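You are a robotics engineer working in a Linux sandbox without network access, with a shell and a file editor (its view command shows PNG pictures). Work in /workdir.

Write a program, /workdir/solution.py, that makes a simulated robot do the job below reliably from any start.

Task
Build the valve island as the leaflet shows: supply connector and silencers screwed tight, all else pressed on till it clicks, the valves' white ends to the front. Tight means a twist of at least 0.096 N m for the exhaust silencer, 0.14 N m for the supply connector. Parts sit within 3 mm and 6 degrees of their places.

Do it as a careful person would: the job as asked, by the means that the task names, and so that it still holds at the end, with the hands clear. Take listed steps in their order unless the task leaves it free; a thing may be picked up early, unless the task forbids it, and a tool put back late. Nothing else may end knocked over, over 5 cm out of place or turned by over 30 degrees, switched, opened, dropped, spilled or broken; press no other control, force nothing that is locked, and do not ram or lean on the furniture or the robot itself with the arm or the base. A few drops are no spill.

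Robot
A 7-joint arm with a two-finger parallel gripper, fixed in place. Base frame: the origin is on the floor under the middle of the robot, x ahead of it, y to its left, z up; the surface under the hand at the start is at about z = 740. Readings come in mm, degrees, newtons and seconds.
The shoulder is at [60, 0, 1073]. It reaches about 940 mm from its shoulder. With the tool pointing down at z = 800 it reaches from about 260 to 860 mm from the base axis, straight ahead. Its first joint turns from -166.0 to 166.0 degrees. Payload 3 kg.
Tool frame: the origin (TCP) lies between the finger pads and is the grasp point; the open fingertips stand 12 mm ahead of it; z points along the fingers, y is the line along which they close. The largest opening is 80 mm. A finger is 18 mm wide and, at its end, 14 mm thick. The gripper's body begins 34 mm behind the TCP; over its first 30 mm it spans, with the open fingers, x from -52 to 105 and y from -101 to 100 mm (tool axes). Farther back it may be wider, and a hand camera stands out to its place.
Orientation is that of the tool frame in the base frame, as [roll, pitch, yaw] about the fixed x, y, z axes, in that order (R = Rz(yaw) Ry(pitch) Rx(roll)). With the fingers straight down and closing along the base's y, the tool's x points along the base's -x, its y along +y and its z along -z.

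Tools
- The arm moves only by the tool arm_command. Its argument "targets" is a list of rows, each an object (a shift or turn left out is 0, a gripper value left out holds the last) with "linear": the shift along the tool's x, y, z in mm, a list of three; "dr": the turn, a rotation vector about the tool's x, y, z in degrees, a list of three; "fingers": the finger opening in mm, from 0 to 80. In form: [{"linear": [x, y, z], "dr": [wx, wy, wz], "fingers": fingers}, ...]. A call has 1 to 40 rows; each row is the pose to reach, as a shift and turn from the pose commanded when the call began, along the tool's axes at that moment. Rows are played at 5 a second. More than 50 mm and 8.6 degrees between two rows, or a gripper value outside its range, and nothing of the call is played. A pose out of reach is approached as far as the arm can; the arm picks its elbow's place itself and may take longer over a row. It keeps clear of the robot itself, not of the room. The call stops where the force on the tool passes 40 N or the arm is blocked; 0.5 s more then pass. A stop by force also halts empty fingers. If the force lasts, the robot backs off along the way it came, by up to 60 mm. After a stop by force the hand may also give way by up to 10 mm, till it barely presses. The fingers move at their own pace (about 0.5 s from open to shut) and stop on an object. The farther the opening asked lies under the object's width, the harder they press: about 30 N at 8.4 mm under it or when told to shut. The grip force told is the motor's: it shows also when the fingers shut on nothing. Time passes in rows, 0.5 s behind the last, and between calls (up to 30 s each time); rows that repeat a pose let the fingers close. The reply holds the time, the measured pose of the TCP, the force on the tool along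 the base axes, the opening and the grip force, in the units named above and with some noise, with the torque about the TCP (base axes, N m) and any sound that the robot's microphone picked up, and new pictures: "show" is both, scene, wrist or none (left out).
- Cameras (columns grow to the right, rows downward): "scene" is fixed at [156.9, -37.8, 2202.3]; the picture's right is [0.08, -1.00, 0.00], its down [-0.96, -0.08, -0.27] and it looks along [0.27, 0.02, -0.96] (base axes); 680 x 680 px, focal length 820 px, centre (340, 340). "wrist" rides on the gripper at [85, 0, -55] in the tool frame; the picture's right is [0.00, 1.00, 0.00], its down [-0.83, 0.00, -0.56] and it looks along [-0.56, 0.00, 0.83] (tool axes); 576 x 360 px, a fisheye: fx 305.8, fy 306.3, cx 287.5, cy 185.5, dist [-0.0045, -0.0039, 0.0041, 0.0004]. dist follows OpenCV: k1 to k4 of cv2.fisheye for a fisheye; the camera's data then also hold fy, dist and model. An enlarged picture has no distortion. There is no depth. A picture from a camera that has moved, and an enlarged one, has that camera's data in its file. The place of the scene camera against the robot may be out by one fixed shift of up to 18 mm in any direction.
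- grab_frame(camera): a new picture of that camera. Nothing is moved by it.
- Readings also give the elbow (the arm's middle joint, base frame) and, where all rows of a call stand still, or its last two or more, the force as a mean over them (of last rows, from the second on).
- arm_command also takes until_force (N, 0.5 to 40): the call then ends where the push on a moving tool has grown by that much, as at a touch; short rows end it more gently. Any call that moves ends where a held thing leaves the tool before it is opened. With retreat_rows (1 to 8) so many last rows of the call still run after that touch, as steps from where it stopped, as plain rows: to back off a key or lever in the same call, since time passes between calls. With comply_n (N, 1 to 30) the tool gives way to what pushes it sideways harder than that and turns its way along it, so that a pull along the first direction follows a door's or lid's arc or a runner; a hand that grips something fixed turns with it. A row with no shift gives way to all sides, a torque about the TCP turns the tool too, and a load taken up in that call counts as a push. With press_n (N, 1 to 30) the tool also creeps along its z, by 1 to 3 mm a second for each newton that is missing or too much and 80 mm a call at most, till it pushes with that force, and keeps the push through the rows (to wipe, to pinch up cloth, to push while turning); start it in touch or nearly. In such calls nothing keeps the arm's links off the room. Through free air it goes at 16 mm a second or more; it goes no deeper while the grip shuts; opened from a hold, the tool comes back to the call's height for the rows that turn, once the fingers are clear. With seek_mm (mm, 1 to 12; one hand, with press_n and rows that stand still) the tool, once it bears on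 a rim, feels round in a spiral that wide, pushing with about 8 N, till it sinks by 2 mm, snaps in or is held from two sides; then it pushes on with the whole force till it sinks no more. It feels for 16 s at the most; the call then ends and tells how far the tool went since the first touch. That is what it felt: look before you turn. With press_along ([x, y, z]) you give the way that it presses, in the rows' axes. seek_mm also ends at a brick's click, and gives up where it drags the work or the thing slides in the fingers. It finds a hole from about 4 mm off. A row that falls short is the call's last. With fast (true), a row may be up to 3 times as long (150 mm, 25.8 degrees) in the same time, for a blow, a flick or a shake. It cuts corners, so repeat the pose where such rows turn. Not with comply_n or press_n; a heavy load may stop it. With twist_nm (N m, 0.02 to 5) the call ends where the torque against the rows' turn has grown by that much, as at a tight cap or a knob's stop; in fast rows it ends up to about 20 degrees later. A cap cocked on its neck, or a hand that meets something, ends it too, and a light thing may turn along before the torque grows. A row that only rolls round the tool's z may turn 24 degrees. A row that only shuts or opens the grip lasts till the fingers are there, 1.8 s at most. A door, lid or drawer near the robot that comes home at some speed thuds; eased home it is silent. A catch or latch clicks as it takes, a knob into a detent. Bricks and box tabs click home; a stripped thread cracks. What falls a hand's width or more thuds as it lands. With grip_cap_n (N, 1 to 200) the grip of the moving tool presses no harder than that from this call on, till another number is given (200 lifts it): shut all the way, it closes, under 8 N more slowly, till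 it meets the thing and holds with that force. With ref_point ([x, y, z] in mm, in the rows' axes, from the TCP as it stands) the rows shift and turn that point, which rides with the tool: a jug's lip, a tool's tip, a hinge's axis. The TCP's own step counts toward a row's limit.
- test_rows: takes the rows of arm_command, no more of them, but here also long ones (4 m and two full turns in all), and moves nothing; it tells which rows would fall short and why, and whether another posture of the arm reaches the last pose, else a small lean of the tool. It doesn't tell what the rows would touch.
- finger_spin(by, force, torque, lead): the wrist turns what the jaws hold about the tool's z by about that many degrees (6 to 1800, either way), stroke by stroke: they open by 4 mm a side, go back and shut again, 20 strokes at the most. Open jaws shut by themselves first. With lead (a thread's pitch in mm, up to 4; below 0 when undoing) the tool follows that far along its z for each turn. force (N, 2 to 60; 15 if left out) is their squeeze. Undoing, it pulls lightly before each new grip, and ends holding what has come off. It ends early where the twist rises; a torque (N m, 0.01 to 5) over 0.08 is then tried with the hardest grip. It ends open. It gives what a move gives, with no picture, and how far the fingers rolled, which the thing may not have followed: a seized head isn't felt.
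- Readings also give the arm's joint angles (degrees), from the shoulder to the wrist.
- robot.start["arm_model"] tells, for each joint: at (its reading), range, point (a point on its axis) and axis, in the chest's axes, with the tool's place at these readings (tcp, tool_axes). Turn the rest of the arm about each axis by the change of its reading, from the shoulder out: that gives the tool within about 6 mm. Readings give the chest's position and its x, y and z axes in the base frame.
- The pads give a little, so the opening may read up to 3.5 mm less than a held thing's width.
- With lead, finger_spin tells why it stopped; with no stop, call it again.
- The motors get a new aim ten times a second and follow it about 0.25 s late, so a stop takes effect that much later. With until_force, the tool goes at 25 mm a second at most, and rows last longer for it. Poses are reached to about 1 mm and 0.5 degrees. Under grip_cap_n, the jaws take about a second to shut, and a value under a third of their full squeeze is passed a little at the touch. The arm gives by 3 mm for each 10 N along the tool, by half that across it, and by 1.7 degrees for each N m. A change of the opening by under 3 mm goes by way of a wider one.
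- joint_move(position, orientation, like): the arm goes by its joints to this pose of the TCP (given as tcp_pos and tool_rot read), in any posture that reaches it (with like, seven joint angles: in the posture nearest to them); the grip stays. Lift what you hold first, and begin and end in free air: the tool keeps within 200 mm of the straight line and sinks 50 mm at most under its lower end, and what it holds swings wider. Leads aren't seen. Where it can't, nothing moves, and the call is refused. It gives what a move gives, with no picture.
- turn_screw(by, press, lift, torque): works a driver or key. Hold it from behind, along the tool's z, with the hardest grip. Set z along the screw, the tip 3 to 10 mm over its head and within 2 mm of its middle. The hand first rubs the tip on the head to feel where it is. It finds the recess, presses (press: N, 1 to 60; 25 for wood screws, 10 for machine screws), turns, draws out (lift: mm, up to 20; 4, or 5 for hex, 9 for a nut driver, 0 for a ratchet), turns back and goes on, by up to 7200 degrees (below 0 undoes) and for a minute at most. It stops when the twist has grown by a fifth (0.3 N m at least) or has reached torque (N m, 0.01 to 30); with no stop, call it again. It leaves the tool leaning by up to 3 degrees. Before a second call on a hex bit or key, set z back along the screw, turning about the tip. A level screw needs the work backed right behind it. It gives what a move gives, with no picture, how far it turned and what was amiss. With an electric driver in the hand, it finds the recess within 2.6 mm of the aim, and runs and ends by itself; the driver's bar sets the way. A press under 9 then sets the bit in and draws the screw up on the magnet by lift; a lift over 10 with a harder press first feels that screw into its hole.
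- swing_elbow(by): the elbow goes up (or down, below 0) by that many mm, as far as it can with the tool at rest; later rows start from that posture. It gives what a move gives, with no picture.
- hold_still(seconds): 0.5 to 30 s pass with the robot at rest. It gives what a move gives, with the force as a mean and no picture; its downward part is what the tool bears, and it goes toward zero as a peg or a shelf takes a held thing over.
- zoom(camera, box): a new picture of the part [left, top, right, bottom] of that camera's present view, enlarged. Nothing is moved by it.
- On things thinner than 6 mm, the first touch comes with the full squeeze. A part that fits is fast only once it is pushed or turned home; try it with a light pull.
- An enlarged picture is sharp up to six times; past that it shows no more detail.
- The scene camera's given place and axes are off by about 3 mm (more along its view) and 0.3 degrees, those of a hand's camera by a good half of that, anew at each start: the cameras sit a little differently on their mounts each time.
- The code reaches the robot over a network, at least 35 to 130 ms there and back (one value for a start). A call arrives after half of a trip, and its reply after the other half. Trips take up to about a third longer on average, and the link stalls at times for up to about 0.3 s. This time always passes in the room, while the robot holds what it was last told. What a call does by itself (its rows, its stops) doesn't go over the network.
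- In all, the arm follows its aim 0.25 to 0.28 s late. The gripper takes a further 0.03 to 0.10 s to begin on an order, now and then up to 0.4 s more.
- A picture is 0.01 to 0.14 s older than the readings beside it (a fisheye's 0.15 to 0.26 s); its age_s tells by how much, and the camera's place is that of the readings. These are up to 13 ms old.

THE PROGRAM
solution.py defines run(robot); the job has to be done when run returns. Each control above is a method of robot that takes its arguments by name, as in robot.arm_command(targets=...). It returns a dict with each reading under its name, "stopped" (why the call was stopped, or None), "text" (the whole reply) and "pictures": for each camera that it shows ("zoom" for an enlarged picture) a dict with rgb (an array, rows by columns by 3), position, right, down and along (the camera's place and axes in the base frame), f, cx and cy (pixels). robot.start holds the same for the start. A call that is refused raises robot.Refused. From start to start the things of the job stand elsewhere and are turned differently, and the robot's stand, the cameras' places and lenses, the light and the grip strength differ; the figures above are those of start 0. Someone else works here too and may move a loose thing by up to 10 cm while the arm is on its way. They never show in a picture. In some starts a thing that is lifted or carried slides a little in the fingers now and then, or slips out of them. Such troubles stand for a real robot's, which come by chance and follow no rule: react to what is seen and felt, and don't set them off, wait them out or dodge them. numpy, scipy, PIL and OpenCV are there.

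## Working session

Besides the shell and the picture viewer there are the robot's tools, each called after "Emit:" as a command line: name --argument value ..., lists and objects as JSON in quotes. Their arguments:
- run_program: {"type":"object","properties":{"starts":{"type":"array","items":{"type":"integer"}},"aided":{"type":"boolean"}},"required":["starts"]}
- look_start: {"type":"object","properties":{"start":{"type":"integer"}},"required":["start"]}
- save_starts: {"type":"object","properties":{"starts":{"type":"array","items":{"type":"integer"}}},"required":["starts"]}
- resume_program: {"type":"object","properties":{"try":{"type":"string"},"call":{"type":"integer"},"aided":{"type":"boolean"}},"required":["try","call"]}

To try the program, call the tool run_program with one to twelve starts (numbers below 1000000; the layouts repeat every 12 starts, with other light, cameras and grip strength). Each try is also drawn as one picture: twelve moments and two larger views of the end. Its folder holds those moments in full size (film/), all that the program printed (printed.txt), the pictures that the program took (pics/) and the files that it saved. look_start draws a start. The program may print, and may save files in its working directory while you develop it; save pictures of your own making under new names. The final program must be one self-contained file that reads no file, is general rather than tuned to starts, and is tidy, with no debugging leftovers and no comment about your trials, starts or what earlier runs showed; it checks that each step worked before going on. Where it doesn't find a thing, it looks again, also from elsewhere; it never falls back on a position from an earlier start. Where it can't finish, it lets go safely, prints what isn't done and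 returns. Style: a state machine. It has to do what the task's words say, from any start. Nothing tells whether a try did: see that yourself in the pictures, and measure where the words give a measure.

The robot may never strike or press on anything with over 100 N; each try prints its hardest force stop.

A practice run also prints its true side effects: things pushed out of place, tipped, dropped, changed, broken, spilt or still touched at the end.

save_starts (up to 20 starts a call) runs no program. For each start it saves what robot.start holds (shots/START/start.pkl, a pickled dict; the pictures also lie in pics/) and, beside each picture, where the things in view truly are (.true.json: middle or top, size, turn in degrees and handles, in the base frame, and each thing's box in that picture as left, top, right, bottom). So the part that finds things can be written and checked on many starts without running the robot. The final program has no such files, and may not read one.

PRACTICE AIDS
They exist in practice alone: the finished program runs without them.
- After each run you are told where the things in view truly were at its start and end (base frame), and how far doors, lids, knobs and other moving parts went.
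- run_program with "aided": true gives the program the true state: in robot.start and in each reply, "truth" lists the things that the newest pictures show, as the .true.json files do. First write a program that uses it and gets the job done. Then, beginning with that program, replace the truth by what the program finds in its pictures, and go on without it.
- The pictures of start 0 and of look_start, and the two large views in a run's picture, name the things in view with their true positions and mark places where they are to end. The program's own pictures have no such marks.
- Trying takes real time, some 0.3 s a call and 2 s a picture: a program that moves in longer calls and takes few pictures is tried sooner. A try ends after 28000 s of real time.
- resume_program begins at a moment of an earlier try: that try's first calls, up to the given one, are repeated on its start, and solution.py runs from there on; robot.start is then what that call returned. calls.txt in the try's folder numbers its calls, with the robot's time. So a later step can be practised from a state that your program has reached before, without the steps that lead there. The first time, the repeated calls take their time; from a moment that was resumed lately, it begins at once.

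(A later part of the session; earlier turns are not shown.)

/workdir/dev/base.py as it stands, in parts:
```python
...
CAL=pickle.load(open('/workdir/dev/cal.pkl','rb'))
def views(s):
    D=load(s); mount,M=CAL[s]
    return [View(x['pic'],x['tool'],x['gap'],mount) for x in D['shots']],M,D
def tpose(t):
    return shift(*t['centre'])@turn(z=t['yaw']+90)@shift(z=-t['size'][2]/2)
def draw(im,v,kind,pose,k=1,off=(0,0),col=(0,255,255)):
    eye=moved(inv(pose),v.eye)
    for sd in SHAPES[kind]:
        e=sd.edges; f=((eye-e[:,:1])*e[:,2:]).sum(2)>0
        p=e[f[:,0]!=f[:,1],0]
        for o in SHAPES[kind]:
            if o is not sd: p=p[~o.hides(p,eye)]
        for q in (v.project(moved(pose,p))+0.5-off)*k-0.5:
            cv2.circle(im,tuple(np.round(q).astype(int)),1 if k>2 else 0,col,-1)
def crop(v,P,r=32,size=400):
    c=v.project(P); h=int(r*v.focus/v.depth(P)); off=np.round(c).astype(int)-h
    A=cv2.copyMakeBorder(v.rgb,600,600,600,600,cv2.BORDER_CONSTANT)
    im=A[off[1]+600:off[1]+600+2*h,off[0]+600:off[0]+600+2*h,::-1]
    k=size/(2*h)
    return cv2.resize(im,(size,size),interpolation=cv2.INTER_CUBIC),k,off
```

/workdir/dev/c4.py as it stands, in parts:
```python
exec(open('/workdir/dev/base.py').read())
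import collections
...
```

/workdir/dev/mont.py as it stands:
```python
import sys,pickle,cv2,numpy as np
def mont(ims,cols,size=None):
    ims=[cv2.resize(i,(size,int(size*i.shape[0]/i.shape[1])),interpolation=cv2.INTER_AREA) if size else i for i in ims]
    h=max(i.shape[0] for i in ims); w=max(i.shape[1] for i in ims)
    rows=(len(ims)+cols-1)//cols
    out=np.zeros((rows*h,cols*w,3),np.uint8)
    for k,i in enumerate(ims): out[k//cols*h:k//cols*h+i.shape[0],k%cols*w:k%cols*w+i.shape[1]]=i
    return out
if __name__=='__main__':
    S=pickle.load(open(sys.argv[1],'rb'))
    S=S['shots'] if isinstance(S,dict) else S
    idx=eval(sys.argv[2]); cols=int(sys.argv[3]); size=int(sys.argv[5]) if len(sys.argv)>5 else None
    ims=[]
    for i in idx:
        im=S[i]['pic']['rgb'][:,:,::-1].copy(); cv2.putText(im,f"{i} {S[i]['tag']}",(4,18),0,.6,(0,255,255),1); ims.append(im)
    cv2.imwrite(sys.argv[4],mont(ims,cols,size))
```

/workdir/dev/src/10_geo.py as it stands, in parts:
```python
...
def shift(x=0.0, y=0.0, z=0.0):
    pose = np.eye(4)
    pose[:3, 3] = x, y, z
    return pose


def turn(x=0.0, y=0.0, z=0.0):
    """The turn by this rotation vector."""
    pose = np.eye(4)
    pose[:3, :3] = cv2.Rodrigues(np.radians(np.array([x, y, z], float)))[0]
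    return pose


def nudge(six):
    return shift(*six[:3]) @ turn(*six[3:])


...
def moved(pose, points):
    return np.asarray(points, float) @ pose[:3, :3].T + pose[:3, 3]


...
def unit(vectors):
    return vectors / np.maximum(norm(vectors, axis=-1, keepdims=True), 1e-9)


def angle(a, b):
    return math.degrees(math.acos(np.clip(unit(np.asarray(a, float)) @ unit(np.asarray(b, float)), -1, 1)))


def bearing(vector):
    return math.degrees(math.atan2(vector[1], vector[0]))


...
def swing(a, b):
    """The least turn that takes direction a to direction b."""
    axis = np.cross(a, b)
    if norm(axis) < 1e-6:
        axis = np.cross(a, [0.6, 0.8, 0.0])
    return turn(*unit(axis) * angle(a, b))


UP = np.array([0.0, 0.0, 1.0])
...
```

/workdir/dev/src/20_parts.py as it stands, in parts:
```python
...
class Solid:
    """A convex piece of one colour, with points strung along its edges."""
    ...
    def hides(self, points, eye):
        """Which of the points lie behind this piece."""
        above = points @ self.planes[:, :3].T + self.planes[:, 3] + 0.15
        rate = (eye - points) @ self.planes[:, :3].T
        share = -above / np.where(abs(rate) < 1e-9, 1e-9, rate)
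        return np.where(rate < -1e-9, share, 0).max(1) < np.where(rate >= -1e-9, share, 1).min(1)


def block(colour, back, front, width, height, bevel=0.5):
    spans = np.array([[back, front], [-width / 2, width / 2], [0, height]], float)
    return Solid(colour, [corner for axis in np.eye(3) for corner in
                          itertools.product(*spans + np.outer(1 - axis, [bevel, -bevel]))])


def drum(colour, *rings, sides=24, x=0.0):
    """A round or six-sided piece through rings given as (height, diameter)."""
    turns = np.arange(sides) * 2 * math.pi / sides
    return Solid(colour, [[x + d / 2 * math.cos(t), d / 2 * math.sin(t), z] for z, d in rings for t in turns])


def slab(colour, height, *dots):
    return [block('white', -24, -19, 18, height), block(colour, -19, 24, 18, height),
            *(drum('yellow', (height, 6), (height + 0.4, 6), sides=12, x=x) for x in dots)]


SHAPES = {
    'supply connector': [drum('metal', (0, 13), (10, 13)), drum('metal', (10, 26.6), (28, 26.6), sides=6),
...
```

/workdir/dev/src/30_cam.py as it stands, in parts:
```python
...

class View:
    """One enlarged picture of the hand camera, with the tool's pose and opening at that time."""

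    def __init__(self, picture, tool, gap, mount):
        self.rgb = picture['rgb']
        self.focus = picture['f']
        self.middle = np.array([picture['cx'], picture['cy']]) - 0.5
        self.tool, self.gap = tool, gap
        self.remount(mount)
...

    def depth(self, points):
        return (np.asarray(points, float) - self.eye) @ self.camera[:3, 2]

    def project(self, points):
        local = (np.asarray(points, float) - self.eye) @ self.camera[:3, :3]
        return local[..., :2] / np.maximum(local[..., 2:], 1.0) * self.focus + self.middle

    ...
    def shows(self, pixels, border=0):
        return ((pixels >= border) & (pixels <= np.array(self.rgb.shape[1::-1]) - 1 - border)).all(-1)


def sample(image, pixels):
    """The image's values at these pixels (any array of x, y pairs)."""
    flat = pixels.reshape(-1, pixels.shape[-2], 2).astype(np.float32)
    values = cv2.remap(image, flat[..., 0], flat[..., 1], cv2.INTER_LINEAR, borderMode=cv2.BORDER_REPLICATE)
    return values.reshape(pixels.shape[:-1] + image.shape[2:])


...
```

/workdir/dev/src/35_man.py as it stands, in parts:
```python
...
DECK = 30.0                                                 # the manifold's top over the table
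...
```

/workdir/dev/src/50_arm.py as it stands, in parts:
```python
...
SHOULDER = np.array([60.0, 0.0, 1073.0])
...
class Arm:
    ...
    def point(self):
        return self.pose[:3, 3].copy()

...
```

View /workdir/v/a.png

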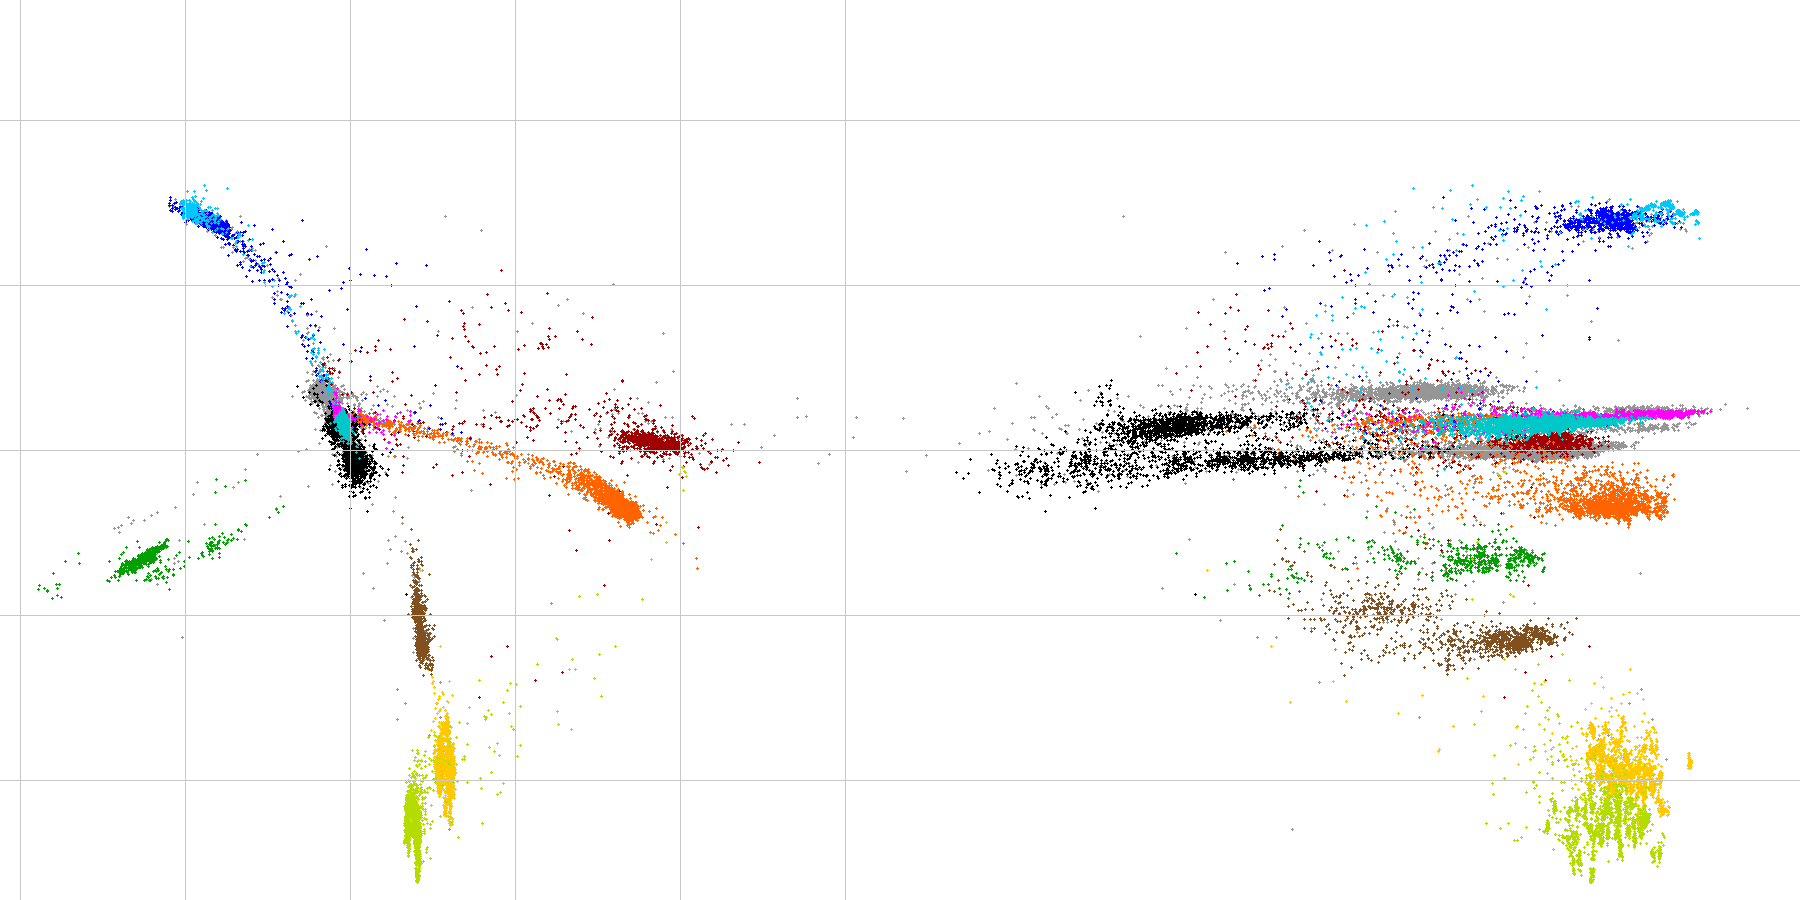

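```bash
cd /workdir; python3 - <<'E'
p='dev/src/20_parts.py'; s=open(p).read()
s=s[:s.index("SHAPES = {")]
s=s.replace("drum('yellow', (height, 6), (height + 0.4, 6), sides=12, x=x)","drum('yellow', (height, 6), (height + 0.5, 6), sides=12, x=x)")
s+='''class Kind:
    """A kind of part. Its frame lies at its foot, z up; the white end is toward -x."""

    def __init__(self, name, colour, pieces, symmetry):
        self.name, self.colour, self.pieces = name, colour, pieces
        self.symmetry = symmetry                # the turn about z after which it looks the same; 0 for any
        self.corners = np.concatenate([piece.corners for piece in pieces])
        self.size = np.ptp(self.corners, axis=0)
        self.height = round(self.size[2] - 0.1)
        self.centre = np.array([0, 0, self.height / 2])
        self.boxy = symmetry >= 180

    def attitudes(self):
        """The ways in which it can rest, in groups, the likeliest first."""
        def spun(rests, span=360):
            return [turn(z=yaw) @ rest for rest in rests for yaw in range(0, max(span, 1), 15)]
        sides = [turn(x=90), turn(y=90)] if self.symmetry == 180 else [turn(x=90)]
        if self.symmetry < 360:
            return [spun([turn()], self.symmetry), spun(sides) + spun([turn(x=180)], self.symmetry)]
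        return [spun([turn()]), spun([turn(x=22), turn(x=-22), turn(y=18), turn(y=-18)]),
                spun([turn(x=90), turn(x=-90), turn(x=180), turn(y=90), turn(y=-90)])]


CONNECTOR = Kind('supply connector', 'blue', [
    drum('metal', (0, 13), (10, 13)), drum('metal', (10, 26.6), (28, 26.6), sides=6),
    drum('metal', (28, 19.5), (36, 19.5)), drum('blue', (36, 18.5), (39.5, 18.5), (40, 17.5))], 60)
SILENCER = Kind('exhaust silencer', 'brown', [
    drum('metal', (0, 10), (9, 10)), drum('brown', (9, 20), (14, 20), sides=6),
    drum('brown', (14, 17.6), (43, 17.6), (45, 14))], 60)
COVER = Kind('blanking cover', 'green', slab('green', 18), 360)
SINGLE = Kind('single valve', 'blue', slab('blue', 32, -12), 360)
DOUBLE = Kind('double valve', 'red', slab('red', 38, -12, 17), 360)
COIL = Kind('solenoid coil', 'black', [
    block('black', -12, 12, 18, 34), drum('yellow', (34, 7), (34.5, 7), sides=12)], 180)
FITTING = Kind('hose fitting', 'red', [
    drum('brown', (0, 9), (10, 9)), drum('white', (10, 14), (27, 14), (28, 13)),
    drum('red', (28, 13), (30.5, 13), (31, 12))], 0)
KINDS = [DOUBLE, SINGLE, COVER, SILENCER, COIL, CONNECTOR, FITTING]


class Thing:
    """A part at a pose; its score tells how well the pictures bear that out."""

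    def __init__(self, kind, pose, score=1.0):
        self.kind, self.pose, self.score = kind, pose, score

    @property
    def centre(self):
        return moved(self.pose, self.kind.centre)

    @property
    def tilt(self):
        return angle(self.pose[:3, 2], UP)

    @property
    def lowest(self):
        return moved(self.pose, self.kind.corners)[:, 2].min()
'''
open(p,'w').write(s)

p='dev/src/30_cam.py'; s=open(p).read()
s=s.replace('''class View:''','''def ramp(values, zero, one):
    return np.clip((values - zero) / (one - zero), 0, 1)


def fingers(gap):
    """The two fingers' pads and shanks, in the tool frame."""
    def piece(side, *rings):
        return Solid('', [[x, side * (gap / 2 + y), z] for z, half, near, far in rings
                          for x in (-half, half) for y in (near, far)])
    return [piece(side, *rings) for side in (-1, 1) for rings in (
        [(12.5, 9.5, -0.3, 13), (-9, 9.5, -0.3, 17)], [(-8, 10, 2, 17), (-24, 11, 9, 29), (-40, 12, 9, 29)])]


class View:''')
s=s.replace('''    def depth(self, points):''','''    def develop(self, table):
        """Tells how much each pixel is of each colour, judged against the table's colour."""
        self.level = cv2.GaussianBlur(self.rgb.astype(np.float32), (0, 0), 0.7) / np.float32(table)
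        log = np.log(self.level + 0.05)
        red, blue, light = log[..., 0] - log[..., 1], log[..., 2] - log[..., 1], self.level.max(2)
        plain = ramp(abs(red), 0.25, 0.15)
        self.colour = {
            'red': ramp(red, 0.3, 0.55) * ramp(blue, -0.6, -0.4),
            'blue': ramp(blue, 0.25, 0.45) * ramp(red, 0.25, 0.05),
            'green': ramp(red, -0.18, -0.35) * ramp(blue, 0.1, -0.05),
            'brown': ramp(blue, -0.18, -0.35) * ramp(red, 0.0, 0.1) * ramp(red, 0.5, 0.35),
            'yellow': ramp(blue, -0.55, -0.8),
            'black': plain * ramp(light, 0.48, 0.3) * ramp(blue, 0.19, 0.12) * ramp(blue, -0.3, -0.15),
            'white': plain * ramp(light, 0.45, 0.65) * ramp(blue, 0.03, 0.06) * ramp(blue, 0.18, 0.14),
            'slate': plain * ramp(light, 0.9, 0.75) * ramp(blue, 0.11, 0.15) * ramp(blue, 0.3, 0.25)}
        self.clear = 1 - self.cover([moved(self.tool, piece.corners) for piece in fingers(self.gap)], 3)
        return self

    def cover(self, hulls, grow=0):
        """The mask of these convex bodies, each given by its corners."""
        mask = np.zeros(self.rgb.shape[:2], np.uint8)
        for corners in hulls:
            if self.depth(corners).max() > 0:
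                outline = np.clip(self.project(corners), -3e4, 3e4).round().astype(np.int32)
                cv2.fillConvexPoly(mask, cv2.convexHull(outline), 1)
        return cv2.dilate(mask, np.ones((2 * grow + 1,) * 2))

    def scale(self, point):
        """Pixels to the mm at this point."""
        return self.focus / max(self.depth(point), 1.0)

    def sees(self, point, radius=0.0):
        pixel = self.project(point)
        return bool(self.depth(point) > 20 and self.shows(pixel, radius * self.scale(point))
                    and self.clear[int(pixel[1]), int(pixel[0])])

    def depth(self, points):''')
open(p,'w').write(s)
E
cat > dev/src/40_see.py <<'E'


# ---------------------------------------------------------------- finding parts

def outline(kind, eye):
    """The points of a part's pieces that an eye (in the part's frame) sees on their outlines."""
    found = []
    for piece in kind.pieces:
        facing = ((eye - piece.edges[:, :1]) * piece.edges[:, 2:]).sum(2) > 0
        edges = piece.edges[facing[:, 0] != facing[:, 1]]
        for other in kind.pieces:
            if other is not piece:
                edges = edges[~other.hides(edges[:, 0], eye)]
        if len(edges):
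            found.append((piece, edges))
    return found


def find_edges(view, kind, pose, reach):
    """Looks across the part's outlines for its edges, so many pixels either way.

    Returns the outline's points, the pixels found for them, the normals there and how sure each is."""
    steps = np.arange(-reach - 3, reach + 3.1, 0.5)
    rows = [np.zeros((0, 8))]
    for piece, edges in outline(kind, moved(inv(pose), view.eye)):
        pixels = view.project(moved(pose, edges[:, 0]))
        across = unit(view.project(moved(pose, edges[:, 0] + 0.1 * edges[:, 1])) - pixels)[:, ::-1] * [1, -1]
        across *= np.sign(((pixels - view.project(moved(pose, piece.corners.mean(0)))) * across).sum(1))[:, None]
        lines = pixels[:, None] + across[:, None] * steps[:, None]
        level = sample(view.level, lines)
        rise = norm(level[:, 2:] - level[:, :-2], axis=2)
        before, here, after = rise[:, 4:-6], rise[:, 5:-5], rise[:, 6:-4]
        merit = here / (here + 0.03) * (here >= before) * (here > after) / (1 + (steps[6:-6] / reach) ** 2)
        if piece.colour in view.colour:
            member = sample(view.colour[piece.colour], lines)
            inner, outer = (member[:, :-12] + member[:, 2:-10]) / 2, (member[:, 12:] + member[:, 10:-2]) / 2
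            merit *= 0.1 + 0.9 * inner * (1 - 0.85 * outer)
        else:
            merit *= 0.4 * here / (here + 0.03)
        at = np.arange(len(lines)), merit.argmax(1)
        offset = steps[6:-6][at[1]] + 0.25 * (after - before)[at] / np.maximum((2 * here - after - before)[at], 1e-6)
        seen = view.shows(pixels, 4) & (sample(view.clear, lines[:, [4, len(steps) // 2, -5]]).min(1) > 0)
        rows.append(np.column_stack([edges[:, 0], pixels + across * offset[:, None], across, merit[at]])[seen])
    rows = np.concatenate(rows)
    return rows[:, :3], rows[:, 3:5], rows[:, 5:7], rows[:, 7]


def fit_edges(views, kind, pose, slack, reaches=(5.0, 3.0, 1.5, 0.8), frame=None):
    """Moves the part till its outlines lie on the pictures' edges.

    The slack is how far (mm, degrees) it may well be off, along the axes of the frame (else the base's).
    Returns the pose and the mean sureness of the edges that then fit."""
    centre = moved(pose, kind.centre)
    frame = shift(*centre) if frame is None else frame
    within = inv(frame) @ pose
    slack, x, support = np.array(slack, float), np.zeros(6), 0.0

    def misses(x):
        moved_pose = frame @ nudge(x * slack) @ within
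        return np.concatenate([((view.project(moved(moved_pose, points)) - pixels) * across).sum(1)
                               for view, (points, pixels, across, _) in zip(views, edges)])

    for reach in reaches:
        spans = [max(2, round(reach * view.scale(centre))) for view in views]
        edges = [find_edges(view, kind, frame @ nudge(x * slack) @ within, span) for view, span in zip(views, spans)]
        sure = np.concatenate([found[3] for found in edges])
        widths = np.concatenate([np.full(len(found[3]), span / 3) for found, span in zip(edges, spans)])
        if len(sure) < 10:
            return pose, 0.0
        slopes = np.column_stack([(misses(x + 0.01 * step) - misses(x)) / 0.01 for step in np.eye(6)])
        for widen in (3, 2, 1.4, 1, 1):
            miss = misses(x)
            weights = sure / (1 + (miss / widths / widen) ** 2) ** 2 / (2 * widths) ** 2
            x -= np.linalg.solve((slopes.T * weights) @ slopes + np.eye(6), (slopes.T * weights) @ miss + x)
        support = np.mean(sure * (abs(misses(x)) < 1.5 * widths))
    return frame @ nudge(x * slack) @ within, support


def stencils(view, kind, pose, origin, zoom, size):
    """Masks of the part's colours as the view would show them, and a band round its own colour."""
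    eye = moved(inv(pose), view.eye)
    axis = 0 if kind.symmetry == 360 else 2

    def order(piece):
        if piece.colour == 'yellow':
            return 1.0 if eye[2] > kind.height else -math.inf
        return -abs(eye[axis] - np.clip(eye[axis], piece.corners[:, axis].min(), piece.corners[:, axis].max()))

    names = sorted({piece.colour for piece in kind.pieces})
    labels = np.zeros((size, size), np.uint8)
    for piece in sorted(kind.pieces, key=order):
        corners = ((view.project(moved(pose, piece.corners)) - origin) * zoom + size // 2) * 16
        cv2.fillConvexPoly(labels, cv2.convexHull(corners.astype(np.int32)), names.index(piece.colour) + 1, shift=4)
    masks = {name: np.float32(labels == k + 1) for k, name in enumerate(names) if name != 'metal'}
    inner = cv2.dilate(masks[kind.colour], np.ones((3, 3)))
    return masks, cv2.dilate(inner, cv2.getStructuringElement(cv2.MORPH_ELLIPSE, (7, 7))) - inner


class Matcher:
    """Scores how well a part's colours would fit one view, anywhere within a radius of a point."""
    GRAIN, SIZE = 0.8, 101      # mm to the pixel, and the stencils' width

    def __init__(self, view, kind, point, radius):
        self.view, self.kind = view, kind
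        self.zoom = 1 / (self.GRAIN * view.scale(point))
        self.origin, self.half = view.project(point), self.SIZE // 2 + int(1.3 * radius / self.GRAIN)
        warp = np.column_stack([np.eye(2) * self.zoom, self.half - self.origin * self.zoom])
        self.maps = {name: cv2.warpAffine(view.colour[name] * view.clear, warp, (2 * self.half + 1,) * 2)
                     for name in {piece.colour for piece in kind.pieces} - {'metal'}}

    def scores(self, pose, centres):
        """The fit of the part in this attitude, with its centre at each of these points."""
        middle = self.view.project(moved(pose, self.kind.centre))
        masks, band = stencils(self.view, self.kind, pose, middle, self.zoom, self.SIZE)
        areas = {name: mask.sum() for name, mask in masks.items() if mask.sum() > 3}
        total = sum(area ** 0.5 for area in areas.values())
        kernels = {name: masks[name] / (area ** 0.5 * total) for name, area in areas.items()}
        if self.kind.colour not in kernels:
            return np.zeros(centres.shape[:-1])
        kernels[self.kind.colour] -= 0.7 * band / band.sum()
        fits = sum(cv2.matchTemplate(self.maps[name], np.float32(kernel), cv2.TM_CCORR)
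                   for name, kernel in kernels.items())
        return sample(fits, (self.view.project(centres) - self.origin) * self.zoom + self.half - self.SIZE // 2)


def likeness(views, thing):
    """How well the part's colours fit the views where it is said to be (0 to 1)."""
    return float(np.mean([Matcher(view, thing.kind, thing.centre, 2).scores(thing.pose, thing.centre[None])[0]
                          for view in views]))


def settle(views, kind, pose, table):
    """Refines a rough pose. A part that is all but level is taken to be so, and to rest on the table if it nearly does."""
    pose, support = fit_edges(views, kind, pose, [4, 4, 4, 8, 8, 8])
    rests = np.concatenate([np.eye(3), -np.eye(3)])
    down = pose[:3, :3] @ rests[(rests @ pose[2, :3]).argmax()]
    if angle(down, UP) < (2.5 if kind.boxy else 6):
        centre = moved(pose, kind.centre)
        pose = shift(*centre) @ swing(down, UP) @ shift(*-centre) @ pose
        above = Thing(kind, pose).lowest - table
        resting = abs(above) < 2
        pose, support = fit_edges(views, kind, shift(z=-above * resting) @ pose,
                                  [2, 2, 0.1 if resting else 2, 0.01, 0.01, 4], (1.5, 0.8))
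    thing = Thing(kind, pose)
    thing.score = 0.6 * likeness(views, thing) + 0.6 * support
    return thing


def locate(views, kind, point, table, radius=22.0):
    """The likeliest pose of such a part near the point, as a Thing."""
    matchers = [Matcher(view, kind, point, radius + 15) for view in views]
    span = np.arange(-radius, radius + 0.1, 1.0)
    grid = np.stack(np.meshgrid(point[0] + span, point[1] + span, table + np.array([0, 5, 9, 18, DECK])), -1)
    best = Thing(kind, shift(*point), 0.0)
    for attitudes in kind.attitudes():
        rough = []
        for attitude in attitudes:
            pose = attitude @ shift(*-kind.centre)
            centres = grid.reshape(len(span), -1, 3) - UP * Thing(kind, pose).lowest
            scores = sum(matcher.scores(shift(*point) @ pose, centres) for matcher in matchers) / len(views)
            scores -= 0.002 * (centres[..., 2] - centres[..., 2].min())
            rough.append((scores.max(), shift(*centres.reshape(-1, 3)[scores.argmax()]) @ pose))
        rough.sort(key=lambda entry: -entry[0])
        for score, pose in rough[:5]:
            if score > max(0.25, rough[0][0] - 0.12):
                thing = settle(views, kind, pose, table)
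                if thing.score > best.score and thing.lowest > table - 5:
                    best = thing
        if best.score > 0.8:
            break
    return best
E
cat > dev/c5.py <<'E'
exec(open('/workdir/dev/base.py').read())
KN={k.name:k for k in KINDS}
def perr(th,t):
    e=th.centre-np.array(t['centre']); sy=th.kind.symmetry
    dy=(bearing(th.pose[:3,0])-t['yaw']-90+sy/2)%sy-sy/2 if sy else 0
    return e,dy
if __name__=='__main__':
  import collections
  ims=[]; St=collections.defaultdict(list)
  for s in eval(sys.argv[1]):
    V,M,D=views(s)
    tab=np.median(np.concatenate([v.rgb[100:300].reshape(-1,3) for v in V[5:9]]),0)
    things=sorted(D['start'],key=lambda t: bearing(np.array(t['centre'])-SHOULDER))
    for v,t,sh in zip(V[13:],things,D['shots'][13:]):
        now=[q for q in sh['truth'] if q['name']==t['name']]
        if not now: print(s,t['name'],'gone'); continue
        q=min(now,key=lambda q:norm(np.array(q['centre'])-t['centre']))
        if norm(np.array(q['centre'])-t['centre'])>3: print(s,t['name'],'moved',t['centre'],q['centre'],q['tilt']); t=q
        v.develop(tab); t0=time.time()
        th=locate([v],KN[t['name']],np.array(t['centre'])+[5,-4,3],740)
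        e,dy=perr(th,t); St[t['name']].append([*e,dy,th.score,time.time()-t0])
        if norm(e)>1.6 or abs(dy)>2.5 or abs(th.tilt-t['tilt'])>2 or th.score<.75:
            print(s,t['name'],e.round(1),round(dy,1),'tilt',round(th.tilt,1),t['tilt'],'score',round(th.score,2))
            im,k,off=crop(v,t['centre'],36,300); draw(im,v,th.kind,th.pose,k,off); cv2.putText(im,f"{s} {th.score:.2f}",(4,18),0,.6,(0,255,255),1); ims.append(im)
        v.colour=v.level=None
  for n,a in St.items():
    a=np.array(a); print(n,len(a),'med',np.median(a,0).round(2),'mad',(1.5*np.median(abs(a-np.median(a,0)),0)).round(2))
  if ims: cv2.imwrite('v/a.png',mont(ims[:30],6))
E
sed -i 's/SHAPES\[kind\]/kind.pieces/g' dev/base.py; time python3 dev/c5.py "range(12,24)"
```

```text
12 supply connector [-0.5  0.6  2.8] 0.5 tilt 0.0 0 score 0.73
12 exhaust silencer [ 3.7 -1.3 -8.5] 8.9 tilt 0.0 0 score 0.75
12 exhaust silencer [ 4.  -0.6 -8.5] 10.5 tilt 0.0 0 score 0.76
12 solenoid coil [ 0.2 -1.1  0.4] -22.6 tilt 3.3 0 score 0.6
12 hose fitting [0.4 0.5 0.5] 0 tilt 0.0 0 score 0.75
12 solenoid coil [ 2.  -1.4 -2.5] 1.1 tilt 3.6 0 score 0.76
12 solenoid coil [ 1.3  0.1 -3. ] -0.2 tilt 0.0 0 score 0.7
12 solenoid coil [ 3.2  1.6 -3.2] -0.2 tilt 3.6 0 score 0.93
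13 supply connector [ 1.5 -0.  -1.7] -1.8 tilt 0.0 0 score 0.65
13 exhaust silencer [ 3.6 -0.8 -8.5] -14.1 tilt 0.0 0 score 0.75
13 exhaust silencer [ 1.5 -0.5 -4.5] -4.5 tilt 0.0 0 score 0.71
13 hose fitting [-0.8  0.1  3.5] 0 tilt 0.0 0 score 0.8
13 solenoid coil [-2.1 -1.3  0.5] 13.0 tilt 180.0 0 score 0.75
13 solenoid coil [ 2.3  0.2 -4.9] 0.1 tilt 0.0 0 score 0.8
13 solenoid coil [ 1.6  0.8 -3.6] 4.7 tilt 0.0 0 score 0.83
13 single valve [ 1.2  0.3 -4.7] 0.7 tilt 4.5 5 score 0.81
13 solenoid coil [ 0.2  0.3 -0. ] 5.0 tilt 0.0 0 score 0.78
14 hose fitting [0.9 0.2 0.5] 0 tilt 0.0 0 score 0.61
14 supply connector [ 2.8  0.3 -3.2] -1.6 tilt 0.0 0 score 0.63
14 hose fitting [0.2 0.1 0.5] 0 tilt 0.0 0 score 0.71
14 exhaust silencer [ 3.1  1.9 -8.5] -1.1 tilt 0.0 0 score 0.74
14 hose fitting [-0.  -0.6  0.5] 0 tilt 0.0 0 score 0.66
14 exhaust silencer [ 2.7  1.5 -8.5] 0.7 tilt 0.0 0 score 0.67
14 hose fitting [-0.1 -0.7  0.5] 0 tilt 0.0 0 score 0.75
14 solenoid coil [ 4.6  3.3 -5. ] 87.1 tilt 90.0 0 score 0.69
14 solenoid coil [ 1.8  1.3 -4. ] -0.4 tilt 3.4 0 score 0.72
14 double valve [ 0.5  1.4 -1.2] -0.3 tilt 0.0 0 score 0.82
14 solenoid coil [ 0.4  0.1 -4.1] 0.6 tilt 180.0 0 score 0.62
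14 solenoid coil [ 0.6 -0.6 -0.8] 0.0 tilt 177.2 0 score 0.63
15 supply connector [ 0.3  0.9 -0.9] -1.3 tilt 0.0 0 score 0.67
15 exhaust silencer [ 2.6  2.3 -8.5] -12.8 tilt 0.0 0 score 0.74
15 exhaust silencer [ 1.5  1.5 -5. ] 0.0 tilt 0.0 0 score 0.79
15 solenoid coil [ 1.9  2.7 -4.4] 0.5 tilt 0.0 0 score 0.87
15 solenoid coil [ 1.3  1.7 -4.3] 1.0 tilt 0.0 0 score 0.79
15 solenoid coil [-0.5  0.1  0. ] -9.8 tilt 0.0 0 score 0.86
15 solenoid coil [0.6 0.7 0. ] 13.5 tilt 0.0 0 score 0.76
15 single valve [ 0.1  1.  -2.2] 0.1 tilt 0.0 0 score 0.95
15 double valve [-0.9  0.9 -1.8] -0.0 tilt 0.0 0 score 0.84
15 double valve [-0.6  0.1 -1.5] 0.3 tilt 0.0 0 score 0.93
15 single valve [-0.4  1.8 -2.1] -0.3 tilt 0.0 0 score 0.9
16 supply connector [-1.2  1.9  3.4] -0.2 tilt 0.0 0 score 0.76
16 exhaust silencer [ 2.9 -1.  -8.5] 0.6 tilt 0.0 0 score 0.78
16 exhaust silencer [ 1.9 -1.  -5.2] -16.0 tilt 0.0 0 score 0.76
16 hose fitting [-1.2  1.   0.5] 0 tilt 0.0 0 score 0.83
16 solenoid coil [ 1.6  0.3 -4.5] -1.0 tilt 180.0 0 score 0.57
16 solenoid coil [ 3.7  1.2 -4.8] -0.5 tilt 0.0 0 score 0.86
16 single valve [ 0.6  0.5 -1.6] 0.0 tilt 3.9 4 score 0.92
16 solenoid coil [-1.1 -1.4 -1.3] 8.6 tilt 9.1 0 score 0.82
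16 solenoid coil [ 0.6  1.4 -4.5] 0.1 tilt 0.0 0 score 0.79
17 supply connector [ 0.2  0.7 -0.2] 1.7 tilt 0.0 0 score 0.66
17 exhaust silencer [ 2.5 -0.3 -5.7] 1.4 tilt 0.0 0 score 0.77
17 exhaust silencer [ 2.9 -0.8 -6.2] -9.4 tilt 0.0 0 score 0.76
17 hose fitting [ 0.5 -0.8  0.5] 0 tilt 0.0 0 score 0.7
17 solenoid coil [ 1.8  0.1 -4.7] -0.3 tilt 0.0 0 score 0.94
17 solenoid coil [ 2.6  0.3 -4.7] 0.8 tilt 0.0 0 score 0.85
17 solenoid coil [ 3.1  0.8 -8.2] 1.1 tilt 0.0 0 score 0.68
17 solenoid coil [ 0.7  1.  -4.5] -0.2 tilt 180.0 0 score 0.81
18 supply connector [-0.6 -0.4  3.9] -1.0 tilt 0.0 0 score 0.75
18 exhaust silencer [ 2.4  1.8 -8.5] -1.5 tilt 0.0 0 score 0.76
18 exhaust silencer [ 2.5  2.1 -5.7] 10.2 tilt 0.0 0 score 0.77
18 solenoid coil [ 1.8  0.9 -4.1] 2.1 tilt 180.0 0 score 0.94
18 solenoid coil [ 1.   1.4 -4.6] 0.5 tilt 0.0 0 score 0.85
18 solenoid coil [ 2.1  2.2 -4.2] -0.1 tilt 0.0 0 score 0.85
18 solenoid coil [ 0.8  1.6 -5. ] 0.1 tilt 0.0 0 score 0.83
19 supply connector [-6.4 -2.7 16.2] 29.9 tilt 90.0 90 score 0.64
19 hose fitting [-0.7  0.3  1.6] 0 tilt 0.0 0 score 0.84
19 exhaust silencer [ 2.6  1.8 -8.5] -12.4 tilt 0.0 0 score 0.75
19 hose fitting [-0.7 -0.3  1.8] 0 tilt 0.0 0 score 0.82
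19 exhaust silencer [ 2.4  1.4 -8.5] 1.6 tilt 0.0 0 score 0.71
19 solenoid coil [ 0.4  0.7 -0. ] 7.8 tilt 0.0 0 score 0.79
19 solenoid coil [ 0.4 -0.4  0.5] 0.4 tilt 180.0 0 score 0.67
19 solenoid coil [ 1.5  7.  -7.4] 4.1 tilt 88.1 0 score 0.79
19 double valve [-0.5  0.5 -1.5] -0.2 tilt 0.0 0 score 0.95
19 solenoid coil [ 0.3 -0.2 -0. ] -8.6 tilt 0.0 0 score 0.56
20 supply connector [ 3.2 -0.5 -2.1] -3.0 tilt 0.0 0 score 0.66
20 exhaust silencer [ 2.3  0.8 -3.6] -0.9 tilt 0.0 0 score 0.81
20 exhaust silencer [ 3.4  1.  -3.8] -0.2 tilt 0.0 0 score 0.79
20 solenoid coil [ 0.5  0.5 -3.2] 1.0 tilt 3.3 0 score 0.86
20 solenoid coil [ 2.7  0.9 -3.2] -2.6 tilt 3.0 0 score 0.86
20 single valve [ 1.   0.7 -1.3] -0.0 tilt 0.0 0 score 0.98
20 double valve [ 0.5  1.  -1.2] -0.3 tilt 0.0 0 score 0.99
20 single valve [ 0.1  1.3 -1.8] 0.3 tilt 3.3 4 score 0.87
20 solenoid coil [ 0.7  1.  -4. ] -2.0 tilt 180.0 0 score 0.76
20 solenoid coil [ 0.2  1.6 -4.2] -3.0 tilt 0.0 0 score 0.8
21 supply connector [-0.6 -0.1 -0.5] -28.1 tilt 90.0 90 score 0.68
21 exhaust silencer [ 3.7  0.5 -8.5] -2.4 tilt 0.0 0 score 0.75
21 solenoid coil [-0.3  1.2 -0. ] 3.6 tilt 0.0 0 score 0.81
21 solenoid coil [ 0.8  0.8 -0. ] -64.1 tilt 0.0 0 score 0.58
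21 hose fitting [-0.1  0.1  1.8] 0 tilt 0.0 0 score 0.76
21 solenoid coil [ 1.4  1.  -3.2] -0.1 tilt 180.0 0 score 0.71
21 blanking cover [ 1.   1.1 -0.8] -0.3 tilt 0.0 0 score 0.95
21 solenoid coil [ 1.2  0.8 -4.5] 1.6 tilt 0.0 0 score 0.75
22 supply connector [-1.1 -0.6  3.1] -0.4 tilt 0.0 0 score 0.73
22 exhaust silencer [ 2.9  1.8 -8.5] -0.7 tilt 0.0 0 score 0.76
22 exhaust silencer [ 2.6  1.4 -8.5] 0.4 tilt 0.0 0 score 0.68
22 solenoid coil [ 2.1  1.7 -4.8] 1.4 tilt 0.0 0 score 0.82
22 solenoid coil [0.7 0.3 0. ] 5.9 tilt 0.0 0 score 0.87
22 solenoid coil [-0.   2.5 -3. ] -2.1 tilt 2.7 0 score 0.81
22 solenoid coil [ 0.1  2.2 -3.9] 3.8 tilt 0.0 0 score 0.81
23 supply connector [-0.5 -0.4 -0.2] -7.6 tilt 0.0 0 score 0.67
23 exhaust silencer [ 2.4  1.3 -8.5] 0.2 tilt 0.0 0 score 0.74
23 exhaust silencer [-1.1 -0.5  0.5] -7.0 tilt 0.0 0 score 0.85
23 solenoid coil [ 1.1  1.3 -3.9] 2.1 tilt 180.0 0 score 0.86
23 solenoid coil [ 1.   1.1 -3.6] -1.5 tilt 2.7 0 score 0.75
23 solenoid coil [ 0.4  0.6 -0. ] 7.1 tilt 0.0 0 score 0.66
23 solenoid coil [ 0.7  3.5 -4.5] -1.4 tilt 0.0 0 score 0.89
23 double valve [ 0.5  0.4 -1.9] 0.2 tilt 3.9 4 score 1.04
23 single valve [-0.8  0.9 -2.2] -0.0 tilt 3.2 0 score 0.86
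supply connector 12 med [-0.53 -0.05 -0.17 -1.14  0.67  0.16] mad [1.05 0.77 3.65 1.88 0.04 0.  ]
hose fitting 48 med [0.15 0.1  0.5  0.   0.81 0.02] mad [0.47 0.5  0.   0.   0.05 0.  ]
exhaust silencer 24 med [ 2.61  0.89 -8.5  -0.44  0.76  0.14] mad [0.49 1.68 0.   2.83 0.02 0.  ]
solenoid coil 48 med [ 0.89  0.85 -3.85  0.41  0.8   0.17] mad [1.   0.97 1.3  2.34 0.08 0.02]
single valve 24 med [ 0.1   0.43 -1.12  0.13  0.9   0.06] mad [0.58 0.52 0.98 0.24 0.06 0.  ]
double valve 24 med [ 0.44  0.35 -0.82  0.11  0.92  0.06] mad [0.35 0.36 0.42 0.26 0.06 0.  ]
blanking cover 12 med [-0.07  0.14 -0.01  0.26  0.96  0.05] mad [0.47 0.65 0.   0.26 0.04 0.01]
real	0m25.258s
user	0m25.150s
sys	0m0.252s
```

```bash
cd /workdir; cat > dev/c6.py <<'E'
exec(open('/workdir/dev/base.py').read())
import collections
KN={k.name:k for k in KINDS}
R=collections.defaultdict(list); ims=[]
for s in range(12,24):
    V,M,D=views(s)
    tab=np.median(np.concatenate([v.rgb[100:300].reshape(-1,3) for v in V[5:9]]),0)
    things=sorted(D['start'],key=lambda t: bearing(np.array(t['centre'])-SHOULDER))
    for v,t in zip(V[13:],things):
        if t['tilt']: continue
        k=KN[t['name']]; v.develop(tab); pose=tpose(t)
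        pose,sup=fit_edges([v],k,pose,[1,1,.05,.01,.01,1],(1.5,.8))
        P,px,ac,su=find_edges(v,k,pose,4)
        miss=((px-v.project(moved(pose,P)))*ac).sum(1)/v.scale(t['centre'])
        for p,m,u in zip(P,miss,su):
            if u>.3:
                if k.boxy: key=(k.name, 'top' if p[2]>k.height-.6 and p[2]<k.height-.01 or (abs(p[2]-k.height)<.01 and (abs(p[1])>8 or abs(p[0])>(11 if k is COIL else 22) or abs(p[0]+19)<.6 )) else 'dot' if p[2]>=k.height else 'bottom' if p[2]<.6 else 'side')
                else: key=(k.name, round(p[2]) if any(abs(p[2]-c)<.01 for c in k.corners[:,2]) else 'side%d'%round(2*norm(p[:2])))
                R[key].append(m)
        if k is COIL and s in (12,14,19,21) and len(ims)<15:
            im,kk,off=crop(v,t['centre'],30,300)
            for q,u in zip((px+.5-off)*kk-.5,su): cv2.circle(im,tuple(np.round(q).astype(int)),1,(0,255,0) if u>.3 else (0,0,255),-1)
            ims.append(im); v2=View(dict(rgb=np.uint8(np.dstack([v.colour['black'],v.colour['black'],v.colour['yellow']])*255),f=v.focus,cx=v.middle[0]+.5,cy=v.middle[1]+.5),v.tool,80,CAL[s][0]); ims.append(crop(v2,t['centre'],30,300)[0])
        v.colour=v.level=None
for key in sorted(R,key=str):
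    if len(R[key])>30: print(key,len(R[key]),round(np.median(R[key]),2),end=' | ')
cv2.imwrite('v/a.png',mont(ims,4))
E
python3 dev/c6.py
```

```text
('blanking cover', 'bottom') 390 -0.05 | ('blanking cover', 'side') 328 -0.08 | ('blanking cover', 'top') 605 -0.05 | ('double valve', 'bottom') 781 -0.08 | ('double valve', 'dot') 538 -0.05 | ('double valve', 'side') 1414 -0.02 | ('double valve', 'top') 1250 -0.07 | ('exhaust silencer', 'side18') 717 0.16 | ('exhaust silencer', 'side20') 108 -0.23 | ('exhaust silencer', 14) 390 0.21 | ('exhaust silencer', 43) 614 0.01 | ('exhaust silencer', 9) 424 -0.25 | ('hose fitting', 'side13') 192 0.0 | ('hose fitting', 'side14') 874 0.06 | ('hose fitting', 0) 270 -0.37 | ('hose fitting', 10) 519 0.0 | ('hose fitting', 28) 555 -0.01 | ('hose fitting', 30) 587 0.0 | ('single valve', 'bottom') 767 -0.17 | ('single valve', 'dot') 241 -0.15 | ('single valve', 'side') 1233 -0.03 | ('single valve', 'top') 1124 -0.07 | ('solenoid coil', 'bottom') 867 -0.03 | ('solenoid coil', 'dot') 573 0.01 | ('solenoid coil', 'side') 1344 -0.21 | ('solenoid coil', 'top') 1132 -0.53 | ('supply connector', 'side18') 40 0.46 | ('supply connector', 'side27') 39 0.01 | ('supply connector', 28) 51 -0.01 | ('supply connector', 36) 244 0.11 | ('supply connector', 40) 254 0.27 | 
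```

View /workdir/v/a.png

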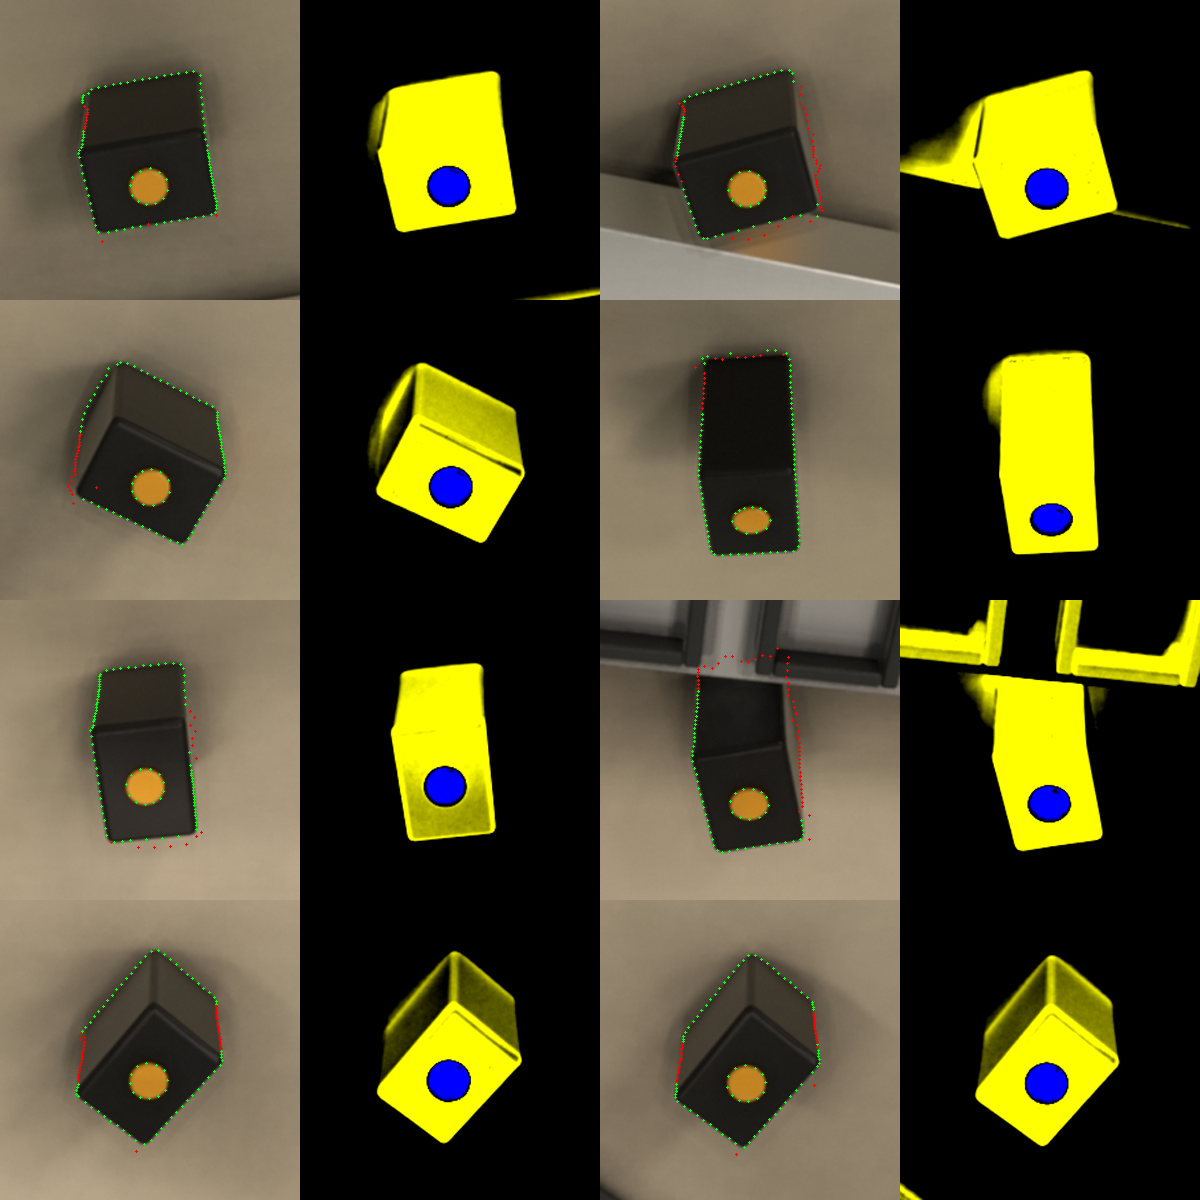

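```bash
cd /workdir; cat > dev/c7.py <<'E'
exec(open('/workdir/dev/base.py').read())
def data(name,step=1):
    out=[]
    for s in range(12,24):
        V,M,D=views(s)
        tab=np.median(np.concatenate([v.rgb[100:300].reshape(-1,3) for v in V[5:9]]),0)
        things=sorted(D['start'],key=lambda t: bearing(np.array(t['centre'])-SHOULDER))
        for v,t in [(v,t) for v,t in zip(V[13:],things) if t['name']==name and not t['tilt']][::step]:
            v.develop(tab); v.colour={k:c for k,c in v.colour.items() if k in {p.colour for p in KN[name].pieces}}
            p=tpose(t); p[2,3]=t['foot_top_z'][0]; out.append((v,p))
    return out
KN={k.name:k for k in KINDS}
def cost(k,dat):
    c=[]
    for v,p in dat:
        pose,sup=fit_edges([v],k,p,[1,1,.01,.01,.01,1],(1.5,.8))
        P,px,ac,su=find_edges(v,k,pose,4)
        miss=((px-v.project(moved(pose,P)))*ac).sum(1)/v.scale(p[:3,3])
        c.append(np.mean(np.minimum(abs(miss[su>.3]),.5)))
    return np.mean(c)
def tune(name,make,x,steps,step=1):
    dat=data(name,step); x=list(x); best=cost(make(*x),dat); print(name,'from',round(best,3))
    for it in range(3):
        for i in range(len(x)):
            for sg in (1,-1):
                while True:
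                    y=list(x); y[i]+=sg*steps[i]
                    try: c=cost(make(*y),dat)
                    except Exception: break
                    if c<best-2e-4: best,x=c,y
                    else: break
    print('  ',np.round(x,2),round(best,3))
tune('solenoid coil',lambda h,b,d,dd,L,W: Kind('','black',[block('black',-L/2,L/2,W,h,b),drum('yellow',(h,dd),(d,dd),sides=12)],180),[33.2,.7,34.2,7,24,18],[.2,.1,.2,.2,.2,.2],2)
tune('double valve',lambda h,b,d,dd,c,x1,x2,W: Kind('','red',[block('white',-24,c,W,h,b),block('red',c,24,W,h,b)]+[drum('yellow',(h,dd),(d,dd),sides=12,x=x) for x in (x1,x2)],360),[38,.5,38.5,6,-19,-12,17,18],[.2,.1,.2,.2,.2,.2,.2,.2])
tune('single valve',lambda h,b,d,dd,c,x1,W: Kind('','blue',[block('white',-24,c,W,h,b),block('blue',c,24,W,h,b)]+[drum('yellow',(h,dd),(d,dd),sides=12,x=x) for x in (x1,)],360),[32,.5,32.5,6,-19,-12,18],[.2,.1,.2,.2,.2,.2,.2])
tune('exhaust silencer',lambda a,b,c,d,e,f: Kind('','brown',[drum('metal',(0,10),(a,10)),drum('brown',(a,b),(c,b),sides=6),drum('brown',(c,d),(e,d),(45,f))],60),[9,20,14,17.6,43,14],[.3,.2,.3,.2,.3,.4])
tune('hose fitting',lambda a,b,c,d,e,f,g: Kind('','red',[drum('brown',(0,a-1),(1,a),(b,a)),drum('white',(b,c),(d-1,c),(d,c-1)),drum('red',(d,e),(f-.5,e),(f,e-1))],0),[9,10,14,28,13,31,0],[.3,.3,.2,.2,.2,.2,0],2)
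E
time python3 dev/c7.py; python3 - <<'E'
exec(open('/workdir/dev/base.py').read())
ims=[]
for s in (19,21):
    V,M,D=views(s)
    things=sorted(D['start'],key=lambda t: bearing(np.array(t['centre'])-SHOULDER))
    tab=np.median(np.concatenate([v.rgb[100:300].reshape(-1,3) for v in V[5:9]]),0)
    for v,t in zip(V[13:],things):
        if t['name']=='supply connector':
            v.develop(tab); th=locate([v],CONNECTOR,np.array(t['centre']),740)
            im,k,off=crop(v,t['centre'],30,600); draw(im,v,CONNECTOR,th.pose,k,off); ims.append(im)
cv2.imwrite('/workdir/v/a.png',mont(ims,2))
E
```

```text
solenoid coil from 0.267
   [33.2  1.2 34.8  6.8 23.8 17.8] 0.147
double valve from 0.142
   [ 37.6   0.5  38.7   5.8 -18.8 -11.   17.   18. ] 0.093
single valve from 0.162
   [ 31.4   0.4  32.9   7.8 -18.8 -12.4  17.8] 0.109
exhaust silencer from 0.234
   [ 9.6 19.8 15.2 18.  42.4 14.4] 0.157
hose fitting from 0.083
   [ 8.7 10.3 14.  28.2 13.  31.   0. ] 0.073
real	0m38.954s
user	0m38.620s
sys	0m0.520s
```

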